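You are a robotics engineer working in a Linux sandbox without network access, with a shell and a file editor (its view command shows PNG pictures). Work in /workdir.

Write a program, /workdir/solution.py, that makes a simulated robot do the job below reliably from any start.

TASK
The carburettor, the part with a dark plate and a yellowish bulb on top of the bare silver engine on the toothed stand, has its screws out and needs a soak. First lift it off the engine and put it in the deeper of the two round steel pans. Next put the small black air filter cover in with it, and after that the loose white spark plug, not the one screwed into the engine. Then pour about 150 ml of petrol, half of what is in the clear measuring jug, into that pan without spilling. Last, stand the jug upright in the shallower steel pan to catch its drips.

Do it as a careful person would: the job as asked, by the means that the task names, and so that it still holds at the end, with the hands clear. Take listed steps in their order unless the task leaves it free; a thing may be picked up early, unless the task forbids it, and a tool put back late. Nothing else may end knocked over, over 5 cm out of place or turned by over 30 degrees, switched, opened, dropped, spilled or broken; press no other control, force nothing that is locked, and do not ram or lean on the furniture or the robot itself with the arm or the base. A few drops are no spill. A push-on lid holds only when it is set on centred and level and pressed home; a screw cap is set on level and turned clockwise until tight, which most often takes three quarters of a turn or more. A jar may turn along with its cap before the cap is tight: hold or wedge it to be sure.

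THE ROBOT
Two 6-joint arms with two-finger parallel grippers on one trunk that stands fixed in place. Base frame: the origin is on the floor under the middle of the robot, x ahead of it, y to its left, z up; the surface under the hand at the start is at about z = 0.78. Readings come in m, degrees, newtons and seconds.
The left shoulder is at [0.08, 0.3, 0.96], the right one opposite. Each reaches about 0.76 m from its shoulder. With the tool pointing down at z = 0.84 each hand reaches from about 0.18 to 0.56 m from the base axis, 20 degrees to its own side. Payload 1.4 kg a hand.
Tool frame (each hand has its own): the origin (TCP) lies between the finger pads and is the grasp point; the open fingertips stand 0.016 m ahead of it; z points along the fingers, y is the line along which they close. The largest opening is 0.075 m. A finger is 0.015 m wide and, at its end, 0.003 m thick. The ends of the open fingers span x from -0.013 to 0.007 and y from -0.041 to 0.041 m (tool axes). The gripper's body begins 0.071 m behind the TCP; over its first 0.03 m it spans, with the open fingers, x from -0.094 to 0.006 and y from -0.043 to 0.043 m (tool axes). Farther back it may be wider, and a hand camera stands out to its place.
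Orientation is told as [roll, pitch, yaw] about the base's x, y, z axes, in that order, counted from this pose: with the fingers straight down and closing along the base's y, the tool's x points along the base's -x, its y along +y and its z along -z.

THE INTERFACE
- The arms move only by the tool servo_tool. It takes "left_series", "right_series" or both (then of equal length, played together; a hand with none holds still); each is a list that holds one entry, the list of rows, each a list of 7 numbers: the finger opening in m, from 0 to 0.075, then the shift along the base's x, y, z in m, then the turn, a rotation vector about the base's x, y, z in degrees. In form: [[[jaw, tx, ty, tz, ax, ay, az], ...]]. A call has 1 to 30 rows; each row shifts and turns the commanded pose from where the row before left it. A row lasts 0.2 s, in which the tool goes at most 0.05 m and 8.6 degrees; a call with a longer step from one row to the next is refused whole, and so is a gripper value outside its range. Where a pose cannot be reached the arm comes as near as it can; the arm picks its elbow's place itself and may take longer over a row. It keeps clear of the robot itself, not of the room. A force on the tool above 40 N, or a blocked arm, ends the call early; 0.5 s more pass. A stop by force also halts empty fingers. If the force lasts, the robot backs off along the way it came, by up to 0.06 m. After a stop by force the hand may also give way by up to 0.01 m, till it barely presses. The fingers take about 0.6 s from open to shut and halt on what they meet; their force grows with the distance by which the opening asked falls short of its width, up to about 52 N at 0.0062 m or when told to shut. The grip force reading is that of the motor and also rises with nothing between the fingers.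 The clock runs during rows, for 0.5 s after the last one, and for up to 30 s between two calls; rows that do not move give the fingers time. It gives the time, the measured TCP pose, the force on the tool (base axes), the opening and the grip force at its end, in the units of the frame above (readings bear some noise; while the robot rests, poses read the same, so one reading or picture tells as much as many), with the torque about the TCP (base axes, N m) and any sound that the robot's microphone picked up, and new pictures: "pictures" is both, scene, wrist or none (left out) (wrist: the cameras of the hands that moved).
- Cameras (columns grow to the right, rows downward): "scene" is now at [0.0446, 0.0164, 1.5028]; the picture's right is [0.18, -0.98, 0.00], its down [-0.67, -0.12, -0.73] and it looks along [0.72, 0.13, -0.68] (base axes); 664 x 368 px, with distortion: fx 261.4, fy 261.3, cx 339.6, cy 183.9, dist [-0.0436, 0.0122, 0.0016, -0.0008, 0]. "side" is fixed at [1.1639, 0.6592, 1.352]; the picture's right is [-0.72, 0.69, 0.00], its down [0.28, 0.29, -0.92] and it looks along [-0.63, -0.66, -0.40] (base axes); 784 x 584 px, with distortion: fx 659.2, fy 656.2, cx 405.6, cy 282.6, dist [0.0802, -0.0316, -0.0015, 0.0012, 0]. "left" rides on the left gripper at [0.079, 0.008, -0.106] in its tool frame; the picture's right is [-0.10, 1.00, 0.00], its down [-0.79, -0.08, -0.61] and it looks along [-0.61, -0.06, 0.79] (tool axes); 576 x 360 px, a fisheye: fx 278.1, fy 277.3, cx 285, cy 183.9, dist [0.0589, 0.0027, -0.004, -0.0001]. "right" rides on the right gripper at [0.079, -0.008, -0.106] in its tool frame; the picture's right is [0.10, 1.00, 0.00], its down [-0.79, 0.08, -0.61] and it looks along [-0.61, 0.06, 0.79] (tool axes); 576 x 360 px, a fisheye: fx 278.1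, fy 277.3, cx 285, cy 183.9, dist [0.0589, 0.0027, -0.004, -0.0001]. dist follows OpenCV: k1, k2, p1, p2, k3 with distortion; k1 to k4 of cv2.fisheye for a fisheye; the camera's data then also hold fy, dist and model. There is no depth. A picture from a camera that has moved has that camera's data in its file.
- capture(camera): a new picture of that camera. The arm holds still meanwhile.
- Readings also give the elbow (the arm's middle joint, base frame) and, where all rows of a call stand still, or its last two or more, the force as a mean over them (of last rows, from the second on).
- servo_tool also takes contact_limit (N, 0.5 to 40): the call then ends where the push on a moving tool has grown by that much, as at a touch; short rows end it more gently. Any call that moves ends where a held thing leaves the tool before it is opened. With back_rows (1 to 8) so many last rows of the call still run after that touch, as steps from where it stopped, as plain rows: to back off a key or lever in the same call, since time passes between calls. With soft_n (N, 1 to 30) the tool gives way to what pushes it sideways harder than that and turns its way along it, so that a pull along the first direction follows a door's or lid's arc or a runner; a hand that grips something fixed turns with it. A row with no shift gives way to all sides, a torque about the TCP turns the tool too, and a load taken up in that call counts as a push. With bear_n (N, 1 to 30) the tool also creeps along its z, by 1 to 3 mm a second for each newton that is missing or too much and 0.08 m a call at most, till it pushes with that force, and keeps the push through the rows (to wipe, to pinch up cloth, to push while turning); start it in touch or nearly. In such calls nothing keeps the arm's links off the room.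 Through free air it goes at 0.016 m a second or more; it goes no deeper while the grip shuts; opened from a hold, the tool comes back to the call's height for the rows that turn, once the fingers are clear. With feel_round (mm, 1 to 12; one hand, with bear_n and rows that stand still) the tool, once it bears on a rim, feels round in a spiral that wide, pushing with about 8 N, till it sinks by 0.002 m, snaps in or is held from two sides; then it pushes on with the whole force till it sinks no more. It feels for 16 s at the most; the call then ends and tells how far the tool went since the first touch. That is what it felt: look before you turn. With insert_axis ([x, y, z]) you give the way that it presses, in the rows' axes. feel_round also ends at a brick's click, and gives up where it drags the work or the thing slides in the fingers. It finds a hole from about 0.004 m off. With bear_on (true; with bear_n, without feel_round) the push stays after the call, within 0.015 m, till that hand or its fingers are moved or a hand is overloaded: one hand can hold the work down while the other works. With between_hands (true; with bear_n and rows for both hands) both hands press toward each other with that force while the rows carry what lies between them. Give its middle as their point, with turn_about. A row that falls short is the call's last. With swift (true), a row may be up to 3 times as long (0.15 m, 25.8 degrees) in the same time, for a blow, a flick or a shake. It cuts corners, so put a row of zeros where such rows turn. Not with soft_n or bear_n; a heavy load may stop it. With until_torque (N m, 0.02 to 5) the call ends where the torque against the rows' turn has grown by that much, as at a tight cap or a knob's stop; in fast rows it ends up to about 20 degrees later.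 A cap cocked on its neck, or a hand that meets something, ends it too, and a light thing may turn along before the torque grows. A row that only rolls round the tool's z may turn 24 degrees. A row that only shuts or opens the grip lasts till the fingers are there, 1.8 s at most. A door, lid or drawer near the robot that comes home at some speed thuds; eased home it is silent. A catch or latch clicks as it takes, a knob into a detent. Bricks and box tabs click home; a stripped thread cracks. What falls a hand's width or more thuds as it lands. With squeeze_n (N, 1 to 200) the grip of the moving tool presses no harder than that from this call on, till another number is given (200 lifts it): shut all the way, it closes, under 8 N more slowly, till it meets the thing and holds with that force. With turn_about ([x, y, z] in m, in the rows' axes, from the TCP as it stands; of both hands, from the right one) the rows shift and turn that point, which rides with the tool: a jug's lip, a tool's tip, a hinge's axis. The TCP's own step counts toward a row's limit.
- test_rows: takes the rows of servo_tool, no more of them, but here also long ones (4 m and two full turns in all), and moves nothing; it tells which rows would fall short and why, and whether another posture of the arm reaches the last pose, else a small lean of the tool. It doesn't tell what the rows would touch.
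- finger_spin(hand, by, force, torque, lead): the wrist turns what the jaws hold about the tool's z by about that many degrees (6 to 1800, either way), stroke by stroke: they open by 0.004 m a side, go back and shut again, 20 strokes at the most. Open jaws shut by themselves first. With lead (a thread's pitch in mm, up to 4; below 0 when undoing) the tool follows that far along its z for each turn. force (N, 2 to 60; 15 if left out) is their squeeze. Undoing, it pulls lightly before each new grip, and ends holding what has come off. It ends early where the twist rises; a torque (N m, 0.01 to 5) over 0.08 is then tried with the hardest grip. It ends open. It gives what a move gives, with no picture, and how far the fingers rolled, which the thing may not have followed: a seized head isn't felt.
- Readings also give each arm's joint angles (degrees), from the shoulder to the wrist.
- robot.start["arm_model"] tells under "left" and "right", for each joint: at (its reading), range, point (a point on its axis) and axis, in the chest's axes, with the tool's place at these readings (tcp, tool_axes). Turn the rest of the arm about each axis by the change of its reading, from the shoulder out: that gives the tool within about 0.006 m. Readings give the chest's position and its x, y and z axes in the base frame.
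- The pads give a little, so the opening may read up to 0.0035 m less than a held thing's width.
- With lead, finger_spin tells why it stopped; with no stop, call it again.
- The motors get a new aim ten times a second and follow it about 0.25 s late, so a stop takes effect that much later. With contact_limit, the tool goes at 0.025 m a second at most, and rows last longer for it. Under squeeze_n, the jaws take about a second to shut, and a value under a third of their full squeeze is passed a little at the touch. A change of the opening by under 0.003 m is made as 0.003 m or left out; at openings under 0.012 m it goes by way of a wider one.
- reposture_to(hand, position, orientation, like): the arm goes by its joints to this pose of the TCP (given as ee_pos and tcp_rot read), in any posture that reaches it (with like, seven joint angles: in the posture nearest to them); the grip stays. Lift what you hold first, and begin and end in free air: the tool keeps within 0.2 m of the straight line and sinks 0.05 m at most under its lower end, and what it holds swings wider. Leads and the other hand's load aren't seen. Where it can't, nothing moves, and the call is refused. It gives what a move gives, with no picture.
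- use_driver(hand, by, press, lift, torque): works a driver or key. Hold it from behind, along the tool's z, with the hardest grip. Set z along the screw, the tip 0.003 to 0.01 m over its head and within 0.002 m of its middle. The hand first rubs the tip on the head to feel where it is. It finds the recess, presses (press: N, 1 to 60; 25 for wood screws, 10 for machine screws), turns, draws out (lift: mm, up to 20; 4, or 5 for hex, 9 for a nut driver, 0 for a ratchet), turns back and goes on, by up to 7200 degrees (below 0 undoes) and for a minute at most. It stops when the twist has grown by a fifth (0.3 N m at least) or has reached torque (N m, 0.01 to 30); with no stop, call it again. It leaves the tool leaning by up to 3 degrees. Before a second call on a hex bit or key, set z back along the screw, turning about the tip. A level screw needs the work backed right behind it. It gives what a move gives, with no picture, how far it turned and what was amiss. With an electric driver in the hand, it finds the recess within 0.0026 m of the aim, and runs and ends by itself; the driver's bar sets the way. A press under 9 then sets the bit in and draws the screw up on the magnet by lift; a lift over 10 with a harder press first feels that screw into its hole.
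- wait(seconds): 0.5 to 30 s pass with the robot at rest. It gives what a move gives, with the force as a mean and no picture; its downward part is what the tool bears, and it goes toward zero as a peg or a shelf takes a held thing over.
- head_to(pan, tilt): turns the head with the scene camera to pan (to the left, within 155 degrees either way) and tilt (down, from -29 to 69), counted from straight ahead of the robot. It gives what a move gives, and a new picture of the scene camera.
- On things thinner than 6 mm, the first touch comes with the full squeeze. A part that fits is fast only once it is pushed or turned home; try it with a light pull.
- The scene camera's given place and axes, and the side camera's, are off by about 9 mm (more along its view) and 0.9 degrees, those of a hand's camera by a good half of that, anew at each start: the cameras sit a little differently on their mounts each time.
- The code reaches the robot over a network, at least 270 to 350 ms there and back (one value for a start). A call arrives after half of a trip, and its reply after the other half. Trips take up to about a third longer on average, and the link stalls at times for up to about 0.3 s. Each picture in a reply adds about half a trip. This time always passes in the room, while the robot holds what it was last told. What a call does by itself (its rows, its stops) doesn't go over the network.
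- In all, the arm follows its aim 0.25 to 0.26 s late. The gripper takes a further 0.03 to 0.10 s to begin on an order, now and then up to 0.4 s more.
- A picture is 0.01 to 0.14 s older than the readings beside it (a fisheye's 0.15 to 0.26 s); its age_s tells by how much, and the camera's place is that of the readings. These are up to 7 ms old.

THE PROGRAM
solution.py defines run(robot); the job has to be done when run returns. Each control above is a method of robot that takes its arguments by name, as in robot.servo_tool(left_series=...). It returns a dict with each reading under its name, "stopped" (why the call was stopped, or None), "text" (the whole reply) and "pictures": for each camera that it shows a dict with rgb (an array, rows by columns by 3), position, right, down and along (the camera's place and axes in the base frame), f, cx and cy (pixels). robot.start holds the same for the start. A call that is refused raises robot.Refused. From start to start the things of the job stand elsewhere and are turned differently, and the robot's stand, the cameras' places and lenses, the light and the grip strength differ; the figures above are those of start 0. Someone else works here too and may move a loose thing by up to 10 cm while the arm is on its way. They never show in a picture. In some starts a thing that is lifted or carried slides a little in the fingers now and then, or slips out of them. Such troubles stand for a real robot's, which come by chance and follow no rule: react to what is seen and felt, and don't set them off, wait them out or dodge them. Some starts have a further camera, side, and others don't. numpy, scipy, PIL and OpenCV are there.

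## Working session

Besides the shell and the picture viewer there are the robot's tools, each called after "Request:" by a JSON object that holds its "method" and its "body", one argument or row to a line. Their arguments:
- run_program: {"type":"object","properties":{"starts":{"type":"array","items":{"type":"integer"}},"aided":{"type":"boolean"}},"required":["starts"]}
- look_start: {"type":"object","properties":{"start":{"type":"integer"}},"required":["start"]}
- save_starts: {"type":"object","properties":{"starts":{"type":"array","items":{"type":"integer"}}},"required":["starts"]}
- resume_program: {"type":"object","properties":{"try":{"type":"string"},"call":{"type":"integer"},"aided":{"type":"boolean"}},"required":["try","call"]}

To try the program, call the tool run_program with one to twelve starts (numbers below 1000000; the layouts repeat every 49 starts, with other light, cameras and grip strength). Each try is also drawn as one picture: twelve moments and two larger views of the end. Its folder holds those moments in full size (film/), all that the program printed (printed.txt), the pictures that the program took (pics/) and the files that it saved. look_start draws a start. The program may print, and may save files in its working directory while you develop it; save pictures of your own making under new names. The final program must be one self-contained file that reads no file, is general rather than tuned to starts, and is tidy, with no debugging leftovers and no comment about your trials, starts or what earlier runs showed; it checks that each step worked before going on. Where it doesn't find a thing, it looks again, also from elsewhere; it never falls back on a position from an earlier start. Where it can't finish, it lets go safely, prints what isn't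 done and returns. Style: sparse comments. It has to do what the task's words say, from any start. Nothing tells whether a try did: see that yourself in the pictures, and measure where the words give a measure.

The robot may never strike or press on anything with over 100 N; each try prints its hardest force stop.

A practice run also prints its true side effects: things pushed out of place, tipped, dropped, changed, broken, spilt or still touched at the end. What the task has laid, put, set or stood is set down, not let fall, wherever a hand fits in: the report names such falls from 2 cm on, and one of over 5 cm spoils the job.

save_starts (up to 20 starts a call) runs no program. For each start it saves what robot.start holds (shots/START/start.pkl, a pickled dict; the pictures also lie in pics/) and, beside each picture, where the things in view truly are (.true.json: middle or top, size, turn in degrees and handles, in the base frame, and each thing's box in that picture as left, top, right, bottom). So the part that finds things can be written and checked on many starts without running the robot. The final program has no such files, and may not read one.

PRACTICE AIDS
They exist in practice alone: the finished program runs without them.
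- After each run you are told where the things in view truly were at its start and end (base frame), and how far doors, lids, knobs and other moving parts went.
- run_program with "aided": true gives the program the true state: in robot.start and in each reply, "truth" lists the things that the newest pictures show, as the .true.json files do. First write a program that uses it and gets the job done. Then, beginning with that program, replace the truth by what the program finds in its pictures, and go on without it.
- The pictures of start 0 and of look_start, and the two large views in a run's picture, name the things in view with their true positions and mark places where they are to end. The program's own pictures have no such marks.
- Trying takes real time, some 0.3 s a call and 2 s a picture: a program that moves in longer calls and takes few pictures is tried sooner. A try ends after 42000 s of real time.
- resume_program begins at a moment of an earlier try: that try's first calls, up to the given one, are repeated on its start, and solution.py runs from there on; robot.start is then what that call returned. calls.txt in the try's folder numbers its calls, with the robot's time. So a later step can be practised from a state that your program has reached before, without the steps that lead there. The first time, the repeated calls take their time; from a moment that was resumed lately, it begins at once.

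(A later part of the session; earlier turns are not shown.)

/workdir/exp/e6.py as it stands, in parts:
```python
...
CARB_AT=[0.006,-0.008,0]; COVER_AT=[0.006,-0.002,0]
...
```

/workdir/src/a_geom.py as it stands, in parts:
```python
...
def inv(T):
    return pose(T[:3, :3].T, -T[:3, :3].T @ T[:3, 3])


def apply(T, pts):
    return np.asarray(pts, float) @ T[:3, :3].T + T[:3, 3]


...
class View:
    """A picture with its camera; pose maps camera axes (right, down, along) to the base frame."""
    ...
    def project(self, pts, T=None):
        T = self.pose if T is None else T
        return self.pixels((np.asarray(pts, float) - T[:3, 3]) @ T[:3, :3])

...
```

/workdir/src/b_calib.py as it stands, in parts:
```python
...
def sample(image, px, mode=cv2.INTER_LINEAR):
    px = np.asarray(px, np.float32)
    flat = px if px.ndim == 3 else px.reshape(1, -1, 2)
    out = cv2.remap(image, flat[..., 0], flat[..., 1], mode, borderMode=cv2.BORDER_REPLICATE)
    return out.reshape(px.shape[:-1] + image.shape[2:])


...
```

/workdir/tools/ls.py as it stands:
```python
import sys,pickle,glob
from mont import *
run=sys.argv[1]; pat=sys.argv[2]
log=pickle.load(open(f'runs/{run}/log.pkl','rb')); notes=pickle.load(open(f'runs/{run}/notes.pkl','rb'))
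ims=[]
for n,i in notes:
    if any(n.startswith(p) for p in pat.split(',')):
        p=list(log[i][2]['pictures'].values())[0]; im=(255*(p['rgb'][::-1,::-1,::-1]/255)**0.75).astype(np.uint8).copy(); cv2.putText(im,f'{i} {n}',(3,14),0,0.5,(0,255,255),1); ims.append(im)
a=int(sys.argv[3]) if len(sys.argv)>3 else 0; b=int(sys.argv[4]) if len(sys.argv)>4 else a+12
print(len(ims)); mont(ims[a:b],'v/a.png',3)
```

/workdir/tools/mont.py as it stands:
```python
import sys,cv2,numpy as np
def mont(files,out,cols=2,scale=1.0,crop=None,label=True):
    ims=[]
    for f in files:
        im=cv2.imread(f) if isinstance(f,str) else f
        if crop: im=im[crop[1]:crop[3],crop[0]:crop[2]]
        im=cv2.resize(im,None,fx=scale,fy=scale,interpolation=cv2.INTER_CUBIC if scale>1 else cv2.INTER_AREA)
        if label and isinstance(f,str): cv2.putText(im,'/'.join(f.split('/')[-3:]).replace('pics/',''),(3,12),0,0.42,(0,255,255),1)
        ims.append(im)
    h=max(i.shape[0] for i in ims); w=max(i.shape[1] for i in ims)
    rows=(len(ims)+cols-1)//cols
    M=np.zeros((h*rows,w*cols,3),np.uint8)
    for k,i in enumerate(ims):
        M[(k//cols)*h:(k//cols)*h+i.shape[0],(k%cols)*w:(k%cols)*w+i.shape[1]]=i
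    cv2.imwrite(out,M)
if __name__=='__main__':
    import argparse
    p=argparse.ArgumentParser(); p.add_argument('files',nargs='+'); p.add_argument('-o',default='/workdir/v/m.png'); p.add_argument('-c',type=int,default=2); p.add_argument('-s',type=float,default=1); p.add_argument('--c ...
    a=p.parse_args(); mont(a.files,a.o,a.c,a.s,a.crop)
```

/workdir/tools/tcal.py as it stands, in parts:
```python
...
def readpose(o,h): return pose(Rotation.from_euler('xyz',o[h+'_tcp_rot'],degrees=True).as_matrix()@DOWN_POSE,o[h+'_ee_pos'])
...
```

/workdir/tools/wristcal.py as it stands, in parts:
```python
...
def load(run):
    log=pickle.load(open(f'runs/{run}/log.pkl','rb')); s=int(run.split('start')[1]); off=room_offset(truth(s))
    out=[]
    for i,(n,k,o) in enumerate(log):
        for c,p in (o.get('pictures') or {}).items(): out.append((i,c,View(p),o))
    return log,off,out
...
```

Request:
{"method": "run_program", "body": {
  "starts": [3,4,5,6,7,8],
  "aided": true
}}

```text
start 3: the program ran to its end; ended at 512 s after 204 calls; force stops 0; side effects: spilled 12 ml or g; something was spilt; picture: runs/013_start3/film.png
truly, at the start (base frame, m): carburettor middle [0.462, 0.174, 1.049], turned -125.0 degrees; steel wash tin middle [0.396, -0.132, 0.809], turned -92.0 degrees; air filter cover middle [0.48, 0.4, 0.793], turned -167.0 degrees; new spark plug middle [0.3, 0.284, 0.789], turned -90.0 degrees; measuring jug middle [0.498, -0.431, 0.852], turned -179.0 degrees; screw dish middle [0.643, -0.201, 0.801], turned 56.0 degrees; sprocket engine stand middle [0.457, 0.165, 0.85], turned -90.0 degrees; starter cup middle [0.441, 0.187, 0.982], turned to 0.0 degrees (shut 0.0, open 360.0); bare engine middle [0.456, 0.18,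 0.985], turned -125.0 degrees; choke lever middle [0.433, 0.198, 1.059], turned to 0.0 degrees (shut 0.0, open 40.0); intake block middle [0.467, 0.159, 1.021], turned -125.0 degrees; stop switch wire middle [0.539, 0.237, 0.992]; primer bulb middle [0.449, 0.133, 1.046], slid to -0.0 (shut 0.0, open 0.006); throttle lever middle [0.481, 0.138, 1.046], turned to -0.0 degrees (shut 0.0, open 60.0); spark plug middle [0.521, 0.113, 0.97], turned -125.0 degrees; oily cotton rag middle [0.562, -0.638, 0.794]
truly, at the end (base frame, m): carburettor middle [0.385, -0.143, 0.802], turned -108.0 degrees; steel wash tin middle [0.394, -0.133, 0.809], turned -90.0 degrees; air filter cover middle [0.378, -0.147, 0.834], turned -122.0 degrees; new spark plug middle [0.42, -0.108, 0.793], turned 119.0 degrees; measuring jug middle [0.652, -0.213, 0.866], turned -89.0 degrees; screw dish middle [0.643, -0.201, 0.801], turned 56.0 degrees; starter cup middle [0.441, 0.187, 0.982], turned to 0.0 degrees (shut 0.0, open 360.0); bare engine middle [0.456, 0.18, 0.985], turned -125.0 degrees; primer bulb middle [0.385, -0.185, 0.799], slid to -0.0 (shut 0.0, open 0.006); oily cotton rag middle [0.562, -0.638, 0.794]; stop switch wire middle [0.539, 0.237, 0.992]
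truly, parts that move: starter cup turns from 0 (shut) to 360 (open) degrees: 0 at the start, 0 to 0 on the way, 0 at the end; choke lever turns from 0 (shut) to 40 (open) degrees: 0 at the start, 0 to 0 on the way, 0 at the end; primer bulb slides from 0 (shut) to 6 (open) mm: -0 at the start, -0 to -0 on the way, -0 at the end; throttle lever turns from 0 (shut) to 60 (open) degrees: -0 at the start, -0 to -0 on the way, -0 at the end; toolbox hasp turns from 186 (shut) to 0 (open) degrees: -0 at the start, -0 to -0 on the way, -0 at the end
{'left': 8, 'right': 8}
carb 0.0586 152.5
   stow [ 0.0089 -0.0053] 0.0282 tilt 0
    carb [0.385, -0.143, 0.802] -108 0 0.784 tin [0.394, -0.133, 0.809] -90 0 0.78
   grasp (30, 0, 0)
cover 0.06 221.4
   stow [ 0.0057 -0.0021] 0.0576 tilt 0
    cover [0.378, -0.147, 0.834] -122 0 0.821 tin [0.394, -0.133, 0.809] -90 0 0.78
   grasp (20, 0, 0)
plug 0.02 296.1
   stow [-0.0609  0.0132] 0.0312 tilt 12
    off [-6. -6. -4.] tilt 104 w 0.02
    plug [0.42, -0.108, 0.793] 119 90 0.779 tin [0.394, -0.133, 0.809] -90 0 0.78
jug 0.0096 389.9
   az 110
    off [8. 5. 1.] tilt 1 w 0.0096
   tilt est 67.9 67
   tilt est 70.7 70
    jug [0.652, -0.213, 0.866] -89 0 0.794
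cpu 30 calls 205

start 4: the program ran to its end; ended at 558 s after 239 calls; force stops 0; side effects: spilled 11 ml or g; something was spilt; picture: runs/013_start4/film.png
truly, at the start (base frame, m): carburettor middle [0.462, 0.124, 1.049], turned -125.0 degrees; steel wash tin middle [0.406, -0.114, 0.809], turned -11.0 degrees; air filter cover middle [0.425, 0.358, 0.793], turned 0.0 degrees; new spark plug middle [0.3, 0.234, 0.789], turned -90.0 degrees; measuring jug middle [0.379, -0.366, 0.852], turned -175.0 degrees; screw dish middle [0.634, -0.237, 0.801], turned -42.0 degrees; sprocket engine stand middle [0.457, 0.115, 0.85], turned -90.0 degrees; starter cup middle [0.441, 0.137, 0.982], turned to 0.0 degrees (shut 0.0, open 360.0); bare engine middle [0.456, 0.13, 0.985], turned -125.0 degrees; stop switch wire middle [0.539, 0.187, 0.992]; choke lever middle [0.433, 0.148, 1.059], turned to 0.0 degrees (shut 0.0, open 40.0); intake block middle [0.467, 0.109, 1.021], turned -125.0 degrees; primer bulb middle [0.449, 0.083, 1.046], slid to -0.0 (shut 0.0, open 0.006); spark plug middle [0.521, 0.063, 0.97], turned -125.0 degrees; throttle lever middle [0.481, 0.088, 1.046], turned to -0.0 degrees (shut 0.0, open 60.0); oily cotton rag middle [0.562, -0.688, 0.794]
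truly, at the end (base frame, m): carburettor middle [0.397, -0.128, 0.802], turned -78.0 degrees; steel wash tin middle [0.402, -0.117, 0.809], turned -6.0 degrees; air filter cover middle [0.387, -0.134, 0.833], turned 101.0 degrees; new spark plug middle [0.423, -0.077, 0.792], turned -64.0 degrees; measuring jug middle [0.632, -0.252, 0.866], turned -126.0 degrees; screw dish middle [0.634, -0.237, 0.801], turned -42.0 degrees
truly, parts that move: starter cup turns from 0 (shut) to 360 (open) degrees: 0 at the start, 0 to 0 on the way, 0 at the end; choke lever turns from 0 (shut) to 40 (open) degrees: 0 at the start, 0 to 0 on the way, 0 at the end; primer bulb slides from 0 (shut) to 6 (open) mm: -0 at the start, -0 to -0 on the way, -0 at the end; throttle lever turns from 0 (shut) to 60 (open) degrees: -0 at the start, -0 to -0 on the way, -0 at the end; toolbox hasp turns from 186 (shut) to 0 (open) degrees: -0 at the start, -0 to -0 on the way, -0 at the end
{'left': 8, 'right': 8}
carb 0.0592 156.0
   stow [ 0.0074 -0.0059] 0.0282 tilt 0
    carb [0.399, -0.125, 0.802] -81 0 0.784 tin [0.402, -0.117, 0.809] -6 0 0.78
   grasp (10, 0, 0)
cover 0.0564 222.8
   stow [ 0.0067 -0.0034] 0.0701 tilt 17
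    off [-8. -6. -6.] tilt 19 w 0.0564
MOVED tin
   stow [ 0.0066 -0.0017] 0.0701 tilt 17
    off [-9. -5. -6.] tilt 19 w 0.0564
    cover [0.387, -0.132, 0.833] 100 4 0.817 tin [0.402, -0.117, 0.809] -6 0 0.78
   grasp (30, 0, 0)
plug 0.02 310.1
   stow [-0.0422  0.0417] 0.0329 tilt 17
    plug [0.423, -0.077, 0.792] -64 102 0.778 tin [0.402, -0.117, 0.809] -6 0 0.78
turn (np.int64(110), -130, -90, 10, np.int64(0))
jug 0.0044 394.9
    jug [0.406, -0.375, 0.852] -61 0 0.78
jug 0.0096 441.5
    off [-0. 11. -2.] tilt 4 w 0.0096
   az 110
    off [7. 5. 9.] tilt 1 w 0.0096
   tilt est 68.0 68
   tilt est 71.1 71
    off [7. 1. 7.] tilt 1 w 0.0094
    jug [0.632, -0.252, 0.866] -126 0 0.794
cpu 36 calls 240

start 5: the program ran to its end; ended at 545 s after 238 calls; force stops 0; side effects: new spark plug was let fall 3 cm into its place; picture: runs/013_start5/film.png
truly, at the start (base frame, m): carburettor middle [0.462, 0.174, 1.049], turned -125.0 degrees; steel wash tin middle [0.471, -0.16, 0.809], turned 21.0 degrees; air filter cover middle [0.405, 0.387, 0.793], turned 32.0 degrees; new spark plug middle [0.3, 0.284, 0.789], turned -90.0 degrees; measuring jug middle [0.394, -0.436, 0.852], turned -19.0 degrees; screw dish middle [0.665, -0.251, 0.801], turned 0.0 degrees; sprocket engine stand middle [0.457, 0.165, 0.85], turned -90.0 degrees; starter cup middle [0.441, 0.187, 0.982], turned to 0.0 degrees (shut 0.0, open 360.0); bare engine middle [0.456, 0.18, 0.985], turned -125.0 degrees; choke lever middle [0.433, 0.198, 1.059], turned to 0.0 degrees (shut 0.0, open 40.0); intake block middle [0.467, 0.159, 1.021], turned -125.0 degrees; stop switch wire middle [0.539, 0.237, 0.992]; primer bulb middle [0.449, 0.133, 1.046], slid to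 -0.0 (shut 0.0, open 0.006); throttle lever middle [0.481, 0.138, 1.046], turned to -0.0 degrees (shut 0.0, open 60.0); spark plug middle [0.521, 0.113, 0.97], turned -125.0 degrees; oily cotton rag middle [0.562, -0.638, 0.794]
truly, at the end (base frame, m): carburettor middle [0.464, -0.163, 0.802], turned -166.0 degrees; steel wash tin middle [0.47, -0.159, 0.809], turned 21.0 degrees; air filter cover middle [0.435, -0.155, 0.826], turned 21.0 degrees; new spark plug middle [0.521, -0.189, 0.793], turned 58.0 degrees; measuring jug middle [0.679, -0.255, 0.866], turned -56.0 degrees; screw dish middle [0.665, -0.251, 0.801], turned 0.0 degrees; starter cup middle [0.441, 0.187, 0.982], turned to 0.0 degrees (shut 0.0, open 360.0); bare engine middle [0.456, 0.18, 0.985], turned -125.0 degrees; oily cotton rag middle [0.562, -0.638, 0.794]; stop switch wire middle [0.539, 0.237, 0.992]; intake block middle [0.467, 0.159, 1.021], turned -125.0 degrees
truly, parts that move: starter cup turns from 0 (shut) to 360 (open) degrees: 0 at the start, 0 to 0 on the way, 0 at the end; choke lever turns from 0 (shut) to 40 (open) degrees: 0 at the start, 0 to 0 on the way, -0 at the end; primer bulb slides from 0 (shut) to 6 (open) mm: -0 at the start, -0 to -0 on the way, -0 at the end; throttle lever turns from 0 (shut) to 60 (open) degrees: -0 at the start, -0 to -0 on the way, -0 at the end; toolbox lid turns from 0 (shut) to 180 (open) degrees: 180 at the start, 180 to 180 on the way, 180 at the end
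{'left': 8, 'right': 8}
carb 0.0589 151.2
   stow [ 0.0074 -0.0059] 0.0282 tilt 0
    off [ -2.  -6. -10.] tilt 1 w 0.0589
    carb [0.463, -0.165, 0.802] -169 0 0.784 tin [0.47, -0.159, 0.809] 21 0 0.78
   grasp (40, 0, 0)
cover 0.0573 222.0
   stow [ 0.0075 -0.0033] 0.0576 tilt 0
    off [-7. -3. -8.] tilt 1 w 0.057
    cover [0.436, -0.155, 0.826] 21 42 0.784 tin [0.47, -0.159, 0.809] 21 0 0.78
   grasp (20, 0, 0)
plug 0.02 301.6
   stow [-0.0562  0.0274] 0.0445 tilt 40
    off [-10.  -6. -10.] tilt 93 w 0.02
    plug [0.521, -0.19, 0.793] 58 97 0.781 tin [0.47, -0.159, 0.809] 21 0 0.78
turn (np.int64(-60), -130, 90, 0, np.int64(0))
jug 0.0053 383.6
    off [  4. -11.   2.] tilt 3 w 0.0053
    jug [0.38, -0.455, 0.852] -88 0 0.78
jug 0.0097 426.9
   az 110
   tilt est 66.9 66
   tilt est 69.9 69
    off [ 6.  8. -1.] tilt 1 w 0.0094
    jug [0.679, -0.255, 0.866] -56 0 0.794
cpu 27 calls 239

start 6: the program ran to its end; ended at 500 s after 224 calls; force stops 0; side effects: jug tipped; spilled 84 ml or g; something was spilt; picture: runs/013_start6/film.png
truly, at the start (base frame, m): carburettor middle [0.562, 0.174, 1.049], turned -125.0 degrees; steel wash tin middle [0.424, -0.1, 0.809], turned -70.0 degrees; air filter cover middle [0.471, 0.44, 0.793], turned 92.0 degrees; new spark plug middle [0.4, 0.284, 0.789], turned -90.0 degrees; measuring jug middle [0.422, -0.382, 0.852], turned 5.0 degrees; screw dish middle [0.784, -0.186, 0.801], turned 39.0 degrees; sprocket engine stand middle [0.557, 0.165, 0.85], turned -90.0 degrees; starter cup middle [0.541, 0.187, 0.982], turned to 0.0 degrees (shut 0.0, open 360.0); bare engine middle [0.556, 0.18, 0.985], turned -125.0 degrees; choke lever middle [0.533, 0.198, 1.059], turned to 0.0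 degrees (shut 0.0, open 40.0); intake block middle [0.567, 0.159, 1.021], turned -125.0 degrees; stop switch wire middle [0.639, 0.237, 0.992]; primer bulb middle [0.549, 0.133, 1.046], slid to -0.0 (shut 0.0, open 0.006); throttle lever middle [0.581, 0.138, 1.046], turned to -0.0 degrees (shut 0.0, open 60.0); spark plug middle [0.621, 0.113, 0.97], turned -125.0 degrees; oily cotton rag middle [0.662, -0.638, 0.794]
truly, at the end (base frame, m): carburettor middle [0.414, -0.1, 0.802], turned 164.0 degrees; steel wash tin middle [0.425, -0.1, 0.809], turned -70.0 degrees; air filter cover middle [0.41, -0.093, 0.834], turned 0.0 degrees; new spark plug middle [0.469, -0.125, 0.792], turned -87.0 degrees; measuring jug middle [0.584, -0.284, 0.828], turned 59.0 degrees; screw dish middle [0.784, -0.186, 0.801], turned 39.0 degrees
truly, parts that move: starter cup turns from 0 (shut) to 360 (open) degrees: 0 at the start, 0 to 0 on the way, 0 at the end; choke lever turns from 0 (shut) to 40 (open) degrees: 0 at the start, 0 to 0 on the way, 0 at the end; primer bulb slides from 0 (shut) to 6 (open) mm: -0 at the start, -0 to -0 on the way, -0 at the end; throttle lever turns from 0 (shut) to 60 (open) degrees: -0 at the start, -0 to -0 on the way, -0 at the end
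{'left': 8, 'right': 8}
carb 0.059 160.4
   [63] stopped: stopped in row 7 (left hand): the held thing left the tool; the commanded pose is now the measured one
SLIP carb t 162.8 tcp [0.548 0.193 1.103]
    carb [0.558, 0.174, 1.049] -125 0 1.031
carb 0.059 202.7
   stow [ 0.0089 -0.0053] 0.0282 tilt 0
    carb [0.415, -0.1, 0.802] 163 0 0.784 tin [0.424, -0.1, 0.809] -70 0 0.78
   grasp (30, 0, 0)
cover 0.0573 264.6
   stow [ 0.0057 -0.0021] 0.0576 tilt 0
    cover [0.412, -0.093, 0.834] 1 0 0.821 tin [0.424, -0.1, 0.809] -70 0 0.78
   grasp (25, 0, 0)
plug 0.0202 330.3
   stow [-0.0632  0.0089] 0.0326 tilt 12
    plug [0.469, -0.125, 0.792] -87 102 0.778 tin [0.425, -0.1, 0.809] -70 0 0.78
turn (np.int64(-70), -130, 90, 0, np.int64(0))
jug 0.0048 403.4
    jug [0.407, -0.401, 0.852] -69 0 0.78
jug 0.008 444.1
    off [ 17.  12. -19.] tilt 8 w 0.0078
   az 110
    off [ 14.   4. -18.] tilt 14 w 0.0076
   tilt est 67.8 74
   [219] stopped: stopped in row 4 (right hand): the held thing left the tool; the commanded pose is now the measured one
TROUBLE Slip() 487.4
cpu 28 calls 225

start 7: the program ran to its end; ended at 545 s after 236 calls; force stops 0; side effects: spilled 11 ml or g; something was spilt; picture: runs/013_start7/film.png
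truly, at the start (base frame, m): carburettor middle [0.462, 0.124, 1.049], turned -125.0 degrees; steel wash tin middle [0.45, -0.125, 0.809], turned -122.0 degrees; air filter cover middle [0.447, 0.375, 0.793], turned -149.0 degrees; new spark plug middle [0.3, 0.234, 0.789], turned -90.0 degrees; measuring jug middle [0.471, -0.358, 0.852], turned 113.0 degrees; screw dish middle [0.68, -0.25, 0.801], turned -6.0 degrees; sprocket engine stand middle [0.457, 0.115, 0.85], turned -90.0 degrees; starter cup middle [0.441, 0.137, 0.982], turned to 0.0 degrees (shut 0.0, open 360.0); bare engine middle [0.456, 0.13, 0.985], turned -125.0 degrees; stop switch wire middle [0.539, 0.187, 0.992]; choke lever middle [0.433, 0.148, 1.059], turned to 0.0 degrees (shut 0.0, open 40.0); intake block middle [0.467, 0.109, 1.021], turned -125.0 degrees; primer bulb middle [0.449, 0.083, 1.046], slid to -0.0 (shut 0.0, open 0.006); spark plug middle [0.521, 0.063, 0.97], turned -125.0 degrees; throttle lever middle [0.481, 0.088, 1.046], turned to -0.0 degrees (shut 0.0, open 60.0)
truly, at the end (base frame, m): carburettor middle [0.447, -0.137, 0.802], turned -102.0 degrees; steel wash tin middle [0.45, -0.125, 0.809], turned -122.0 degrees; air filter cover middle [0.435, -0.14, 0.833], turned -100.0 degrees; new spark plug middle [0.471, -0.085, 0.792], turned -21.0 degrees; measuring jug middle [0.687, -0.258, 0.866], turned -85.0 degrees; screw dish middle [0.68, -0.25, 0.801], turned -6.0 degrees
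truly, parts that move: starter cup turns from 0 (shut) to 360 (open) degrees: 0 at the start, 0 to 0 on the way, 0 at the end; choke lever turns from 0 (shut) to 40 (open) degrees: 0 at the start, 0 to 0.1 on the way, 0.1 at the end; primer bulb slides from 0 (shut) to 6 (open) mm: -0 at the start, -0 to -0 on the way, -0 at the end; throttle lever turns from 0 (shut) to 60 (open) degrees: -0 at the start, -0 to -0 on the way, -0 at the end
{'left': 8, 'right': 8}
carb 0.0592 152.2
   stow [ 0.0079 -0.0047] 0.0282 tilt 0
    carb [0.447, -0.137, 0.802] -102 0 0.784 tin [0.45, -0.125, 0.809] -122 0 0.78
   grasp (30, 0, 0)
cover 0.0599 213.3
   stow [ 0.0063 -0.0028] 0.0663 tilt 12
    cover [0.435, -0.14, 0.833] -100 3 0.817 tin [0.45, -0.125, 0.809] -122 0 0.78
   grasp (30, 0, 0)
plug 0.0204 299.1
   stow [-0.0561  0.0171] 0.038 tilt 0
    plug [0.471, -0.085, 0.792] -21 102 0.778 tin [0.45, -0.125, 0.809] -122 0 0.78
turn (np.int64(100), -50, -90, 20, np.int64(0))
jug 0.0037 388.3
    jug [0.475, -0.377, 0.852] -143 0 0.78
jug 0.0096 429.9
   az 110
   tilt est 67.9 68
   tilt est 70.9 71
    off [ 5.  7. -8.] tilt 2 w 0.0096
    jug [0.687, -0.258, 0.866] -85 0 0.794
cpu 29 calls 237

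start 8: the program ran to its end; ended at 518 s after 226 calls; force stops 0; side effects: filter cover was dropped, not set down; air filter cover was let fall 22 cm into its place; picture: runs/013_start8/film.png
truly, at the start (base frame, m): carburettor middle [0.512, 0.174, 1.049], turned -125.0 degrees; steel wash tin middle [0.42, -0.087, 0.809], turned -116.0 degrees; air filter cover middle [0.55, 0.378, 0.793], turned -173.0 degrees; new spark plug middle [0.35, 0.284, 0.789], turned -90.0 degrees; measuring jug middle [0.554, -0.404, 0.852], turned 26.0 degrees; screw dish middle [0.675, -0.128, 0.801], turned -138.0 degrees; starter cup middle [0.491, 0.187, 0.982], turned to 0.0 degrees (shut 0.0, open 360.0); sprocket engine stand middle [0.507, 0.165, 0.85], turned -90.0 degrees; bare engine middle [0.506, 0.18, 0.985], turned -125.0 degrees; choke lever middle [0.483, 0.198, 1.059], turned to 0.0 degrees (shut 0.0, open 40.0); intake block middle [0.517, 0.159, 1.021], turned -125.0 degrees; primer bulb middle [0.499, 0.133, 1.046], slid to -0.0 (shut 0.0, open 0.006); stop switch wire middle [0.589, 0.237, 0.992]; throttle lever middle [0.531, 0.138, 1.046], turned to -0.0 degrees (shut 0.0, open 60.0); spark plug middle [0.571, 0.113, 0.97], turned -125.0 degrees; oily cotton rag middle [0.612, -0.638, 0.794]
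truly, at the end (base frame, m): carburettor middle [0.413, -0.092, 0.802], turned -119.0 degrees; steel wash tin middle [0.421, -0.087, 0.809], turned -115.0 degrees; air filter cover middle [0.656, 0.073, 0.793], turned 161.0 degrees; new spark plug middle [0.463, -0.085, 0.792], turned -22.0 degrees; measuring jug middle [0.692, -0.131, 0.866], turned -53.0 degrees; screw dish middle [0.675, -0.128, 0.801], turned -138.0 degrees; starter cup middle [0.491, 0.187, 0.982], turned to 0.0 degrees (shut 0.0, open 360.0)
truly, parts that move: starter cup turns from 0 (shut) to 360 (open) degrees: 0 at the start, 0 to 0 on the way, 0 at the end; choke lever turns from 0 (shut) to 40 (open) degrees: 0 at the start, 0 to 0 on the way, 0 at the end; primer bulb slides from 0 (shut) to 6 (open) mm: -0 at the start, -0 to -0 on the way, -0 at the end; throttle lever turns from 0 (shut) to 60 (open) degrees: -0 at the start, -0 to -0 on the way, -0 at the end; toolbox hasp turns from 186 (shut) to 0 (open) degrees: -0 at the start, -0 to -0 on the way, -0 at the end
{'left': 8, 'right': 8}
carb 0.0587 150.9
   stow [ 0.0079 -0.0071] 0.0282 tilt 0
    carb [0.413, -0.093, 0.802] -120 0 0.784 tin [0.42, -0.087, 0.809] -116 0 0.78
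   grasp (30, 5, 12)
cover 0.0594 216.9
   stow [ 0.0067 -0.0018] 0.0576 tilt 0
   [97] stopped: stopped in row 23 (left hand): the held thing left the tool; the commanded pose is now the measured one
SLIP cover t 237.8 tcp [ 0.466 -0.045  1.018]
    cover [0.656, 0.073, 0.793] 161 180 0.78
   grasp (25, 0, 0)
plug 0.0202 279.7
   stow [-0.0357  0.0473] 0.0208 tilt 17
    plug [0.464, -0.085, 0.792] -22 102 0.778 tin [0.421, -0.087, 0.809] -115 0 0.78
turn (np.int64(-100), -110, 90, 30, np.int64(0))
jug 0.0048 357.8
    jug [0.558, -0.431, 0.852] -78 0 0.78
jug 0.0097 404.0
    off [ 9.  8. -5.] tilt 6 w 0.0095
   az 110
    off [ 7.  7. -0.] tilt 1 w 0.0095
   tilt est 67.8 68
   tilt est 70.1 70
    off [ 7.  9. -6.] tilt 0 w 0.0094
    jug [0.692, -0.131, 0.866] -53 0 0.794
cpu 29 calls 227
```

```bash
cd /workdir
cat > tools/inh.py <<'EOF'
from tcal import *
np.set_printoptions(suppress=True)
run,name,h=sys.argv[1:4]; log=pickle.load(open(f'runs/{run}/log.pkl','rb')); last=None
for i,(n,k,o) in enumerate(log):
    if h+'_ee_pos' not in o or i==0: continue
    t=[t for t in o.get('truth') or [] if t['name']==name]
    if not t: continue
    T=readpose(o,h); rel=apply(inv(T),t[0]['centre'])*1e3
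    if (o[h+'_grip_force']>5 or last) and np.linalg.norm(rel)<160:
        print(i,n[:5],len((k.get(h+'_series') or [[]])[0]),o['time'],o[h+'_ee_pos'],'rel',rel.round(0),'tilt',t[0]['tilt'],'w',o[h+'_width'],'F',o[h+'_grip_force'],'STOP' if o['stopped'] else ''); last=o[h+'_grip_force']>5
EOF
python3 tools/inh.py 013_start6 "measuring jug" right | tail -20; echo; python3 tools/inh.py 013_start6 carburettor left | head -9; echo;  python3 tools/inh.py 013_start8 "air filter cover" left; python3 tools/ls.py 013_start6 "jug" 4 10
```

```text
179 servo 2 402.0 [0.367, -0.4347, 0.9138] rel [-19.  66.  68.] tilt 1 w 0.0048 F 59.2 
180 wait 0 403.4 [0.367, -0.4347, 0.9138] rel [-19.  66.  68.] tilt 1 w 0.0048 F 58.7 
181 servo 4 405.0 [0.3628, -0.4343, 0.9243] rel [-20.  66.  68.] tilt 2 w 0.0048 F 58.7 
183 servo 18 409.9 [0.3407, -0.3652, 0.9337] rel [-21.  55.  74.] tilt 1 w 0.0048 F 59.0 
185 servo 4 412.0 [0.3428, -0.3662, 0.9194] rel [-19.  55.  74.] tilt 1 w 0.0048 F 58.6 
186 servo 1 413.0 [0.3437, -0.3672, 0.9196] rel [-19.  55.  75.] tilt 2 w 0.0048 F 58.8 
187 servo 2 414.4 [0.3493, -0.3679, 0.9212] rel [-19.  49.  80.] tilt 0 w 0.0298 F 0.0 
202 servo 2 442.7 [0.4247, -0.4763, 0.8794] rel [ 6. 89. 28.] tilt 0 w 0.008 F 59.3 
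203 wait 0 444.1 [0.4247, -0.4763, 0.8794] rel [ 6. 89. 28.] tilt 0 w 0.008 F 59.3 
204 servo 16 448.1 [0.416, -0.4716, 0.9376] rel [16. 86. 43.] tilt 8 w 0.0078 F 59.3 
206 servo 16 453.0 [0.4828, -0.3013, 0.9612] rel [29. 79. 40.] tilt 10 w 0.0078 F 59.5 
207 servo 1 454.0 [0.4887, -0.2975, 0.9607] rel [38. 75. 38.] tilt 14 w 0.0076 F 58.9 
208 servo 1 455.0 [0.4904, -0.2962, 0.9638] rel [37. 76. 38.] tilt 14 w 0.0076 F 58.8 
211 servo 27 462.3 [0.4831, -0.2669, 0.9893] rel [35. 93. 33.] tilt 61 w 0.0071 F 58.9 
213 servo 30 469.7 [0.4699, -0.2544, 1.0008] rel [31. 96. 30.] tilt 70 w 0.0067 F 58.6 
214 servo 14 473.3 [0.4655, -0.2468, 1.0065] rel [30. 96. 30.] tilt 74 w 0.0065 F 59.1 
215 wait 0 477.1 [0.4655, -0.2468, 1.0065] rel [30. 96. 30.] tilt 74 w 0.0065 F 58.4 
218 servo 30 485.1 [0.4881, -0.3018, 0.9793] rel [34. 83. 30.] tilt 19 w 0.0065 F 59.5 

61 servo 2 159.0 [0.5444, 0.1907, 1.0647] rel [-8. -4. 29.] tilt 0 w 0.059 F 58.3 
62 wait 0 160.4 [0.5444, 0.1907, 1.0647] rel [-8. -4. 29.] tilt 0 w 0.059 F 59.2 
63 servo 10 162.8 [0.5456, 0.1911, 1.0979] rel [21. -5. 49.] tilt 0 w 0.0 F 42.0 STOP
64 servo 2 164.4 [0.5456, 0.1912, 1.0979] rel [21. -5. 49.] tilt 0 w 0.075 F 0.0 
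85 servo 2 201.3 [0.5421, 0.1916, 1.0646] rel [-7. -6. 30.] tilt 0 w 0.059 F 58.6 
86 wait 0 202.7 [0.5421, 0.1916, 1.0646] rel [-7. -6. 30.] tilt 0 w 0.059 F 58.8 
87 servo 10 205.5 [0.5347, 0.1925, 1.1038] rel [-7. -5. 30.] tilt 4 w 0.0588 F 56.6 
89 servo 30 214.5 [0.4312, -0.0715, 0.8959] rel [-5. -4. 36.] tilt 2 w 0.0588 F 56.2 
90 servo 1 215.6 [0.4303, -0.0728, 0.8921] rel [-3. -3. 34.] tilt 3 w 0.0588 F 56.2 

92 servo 2 215.5 [0.5478, 0.3731, 0.7994] rel [7. 5. 3.] tilt 1 w 0.0594 F 50.6 
93 wait 0 216.9 [0.5478, 0.3731, 0.7994] rel [7. 5. 3.] tilt 1 w 0.0594 F 50.2 
94 servo 10 219.7 [0.5372, 0.372, 0.8278] rel [7. 3. 5.] tilt 1 w 0.0586 F 46.0 
96 servo 30 232.0 [0.5613, 0.2021, 1.1086] rel [4. 2. 4.] tilt 23 w 0.0574 F 50.3 
13
```

View /workdir/v/a.png

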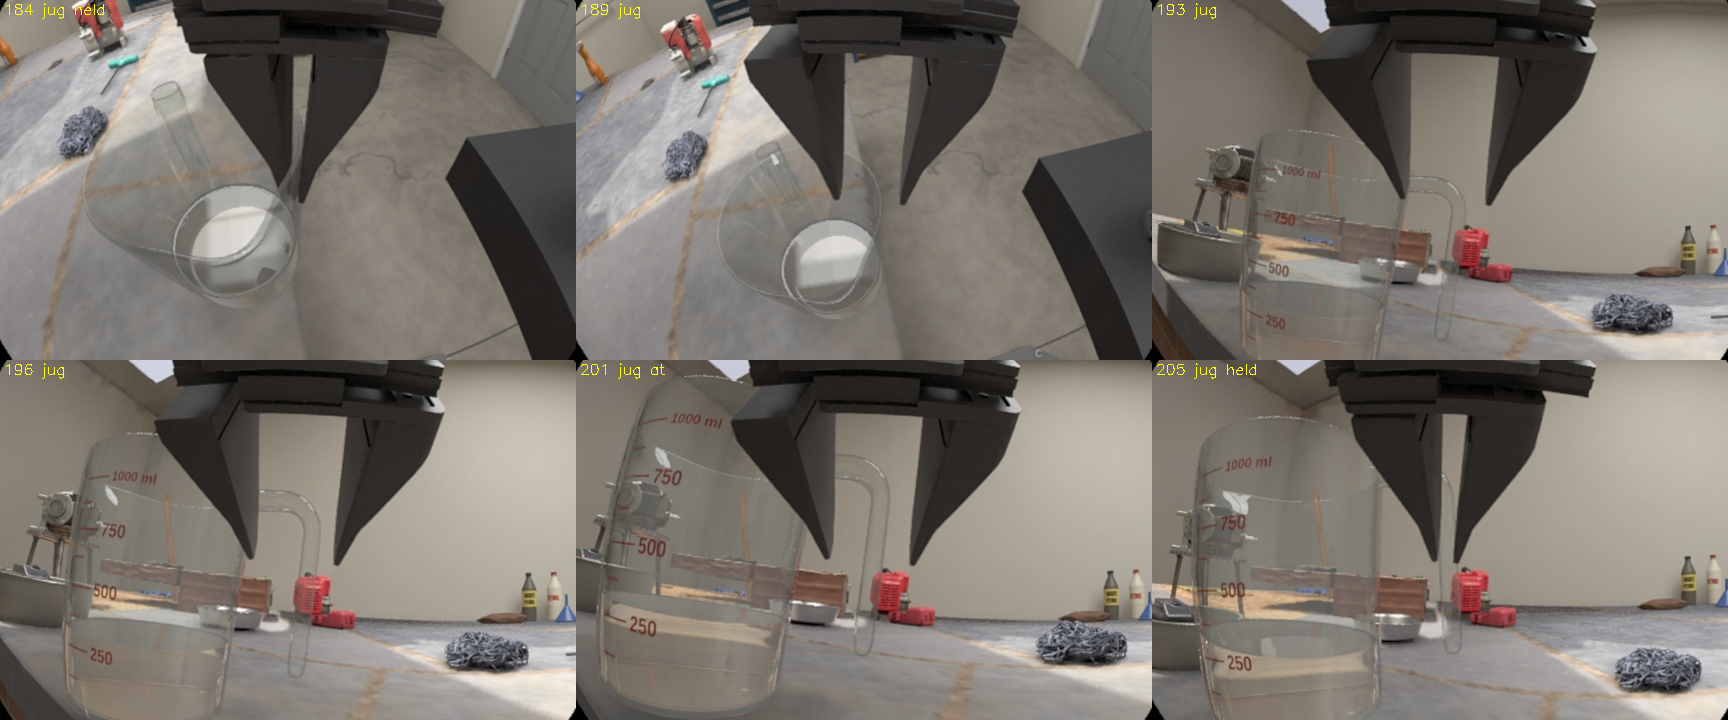

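```bash
cd /workdir && cat > tools/hd.py <<'EOF'
import sys,pickle
from tcal import *
ims=[]
for run in sys.argv[1:]:
    log=pickle.load(open(f'runs/{run}/log.pkl','rb')); P=[(i,o['pictures']['scene']) for i,(n,k,o) in enumerate(log) if i and 'scene' in (o.get('pictures') or {})]
    c=[t['centre'] for n,k,o in log for t in o.get('truth') or [] if t['name']=='steel wash tin'][-1]
    cx,cy=View(P[-1][1]).project(np.array(c)).astype(int); cut=lambda p: cv2.resize(p['rgb'][max(cy-75,0):cy+40,cx-50:cx+90,::-1],None,fx=3.2,fy=3.2,interpolation=cv2.INTER_CUBIC)
    ims+=[cut(P[-4][1]),cut(P[-3][1]),cut(P[-1][1]),np.clip(128+3*(cut(P[-1][1]).astype(int)-cut(P[-6][1])),0,255).astype(np.uint8)]
mont(ims,'v/a.png',4)
EOF
python3 tools/hd.py 013_start3 013_start4 013_start7
```

```text
(no output)
```

View /workdir/v/a.png

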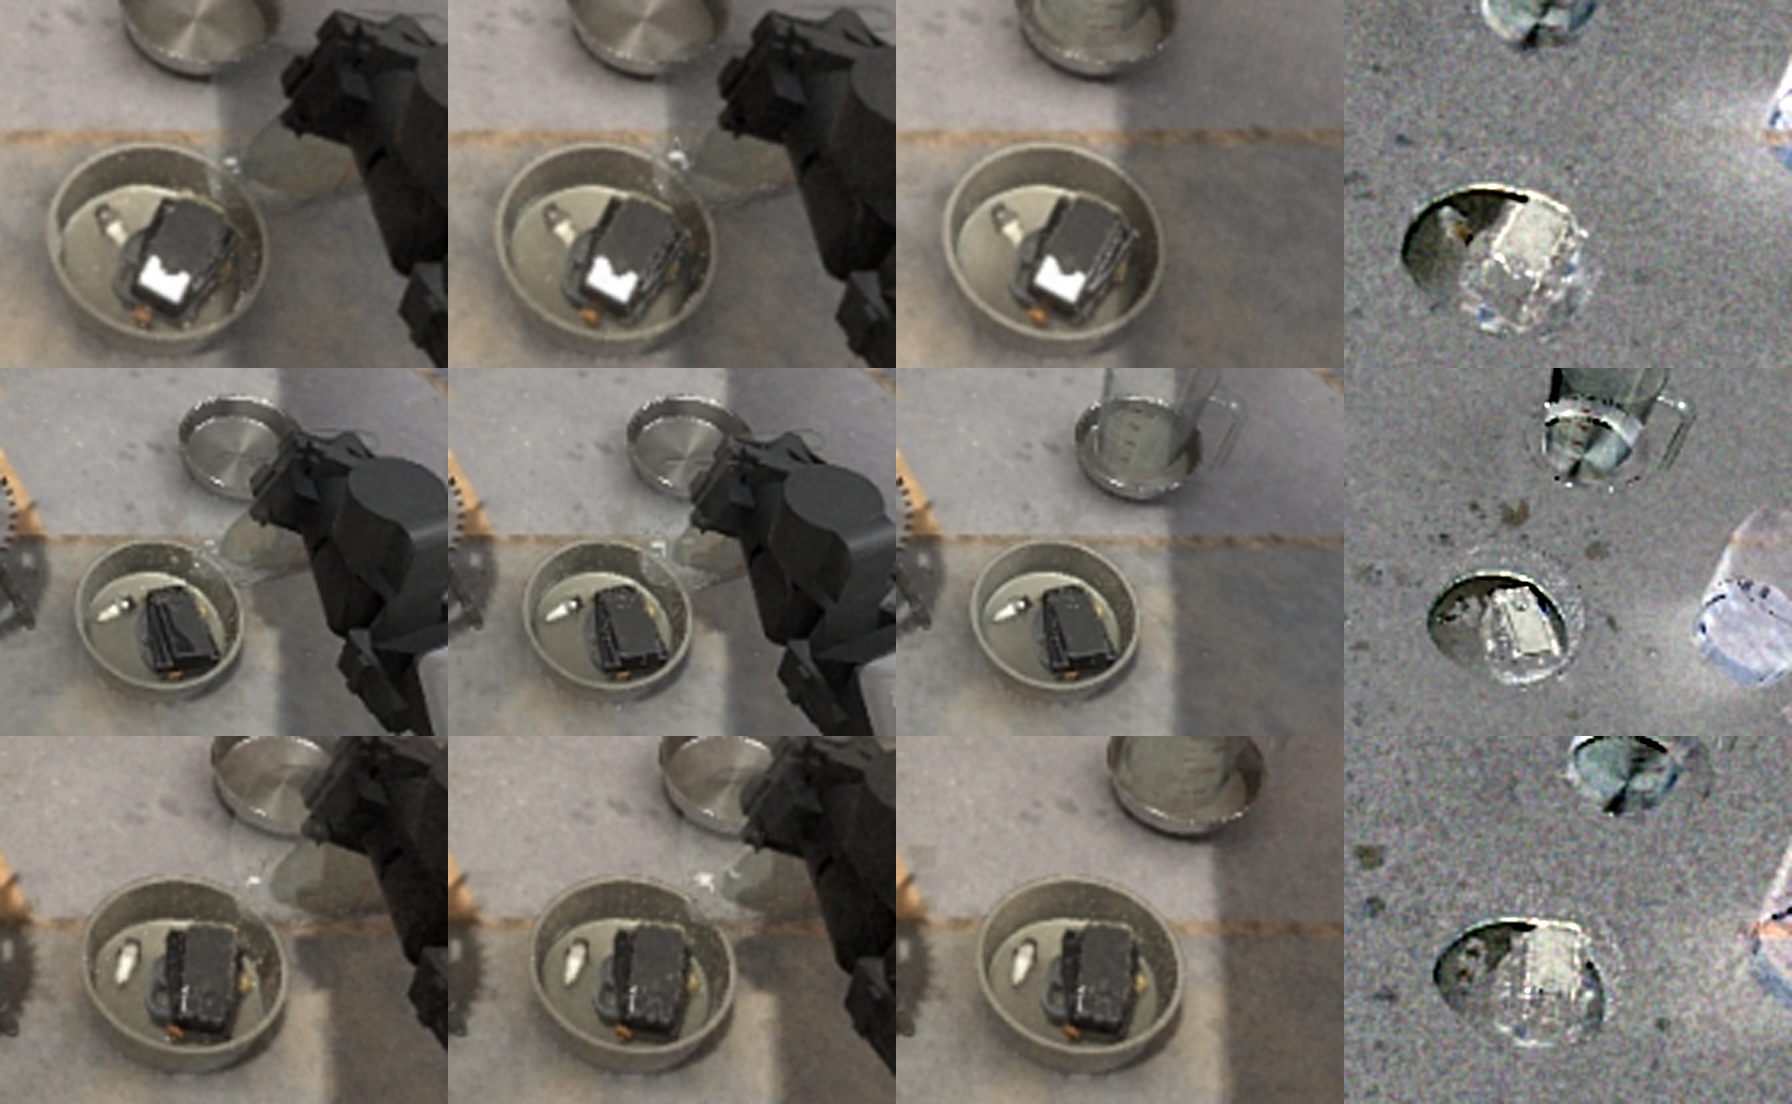

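```bash
cd /workdir && cat > tools/wet.py <<'EOF'
import sys,pickle
from tcal import *
def heads(run): 
    log=pickle.load(open(f'runs/{run}/log.pkl','rb')); return log,[(i,o['pictures']['scene']) for i,(n,k,o) in enumerate(log) if i and 'scene' in (o.get('pictures') or {})]
ims=[]
for run in sys.argv[1:]:
    run,_,ref=run.partition(':'); log,P=heads(run)
    c=[t['centre'] for n,k,o in log for t in o.get('truth') or [] if t['name']=='steel wash tin'][-1]
    A=heads(ref or run)[1][0][1]; B=P[-1][1]; v=View(B); u=np.arange(-0.22,0.22,0.001); G=np.dstack([c[0]-u[:,None]+0*u,c[1]-u[None]+0*u[:,None],np.full((len(u),)*2,0.78)])
    a,b=[np.log(sample(cv2.GaussianBlur(p['rgb'],(0,0),0.7),v.project(G),cv2.INTER_CUBIC).astype(np.float32).mean(2)+5) for p in(A,B)]
    d=b-a; d-=cv2.medianBlur(np.clip(128+300*d,0,255).astype(np.uint8),51)/300-128/300
    im=cv2.cvtColor(np.clip(170+900*d,0,255).astype(np.uint8),cv2.COLOR_GRAY2BGR); cv2.putText(im,run,(3,14),0,0.5,(0,255,255),1); ims.append(im)
mont(ims,'v/a.png',4)
EOF
python3 tools/wet.py 010_start2 013_start3 013_start4 013_start7 013_start5 013_start8 011_start2:010_start2 012_start2:010_start2
```

```text
(no output)
```

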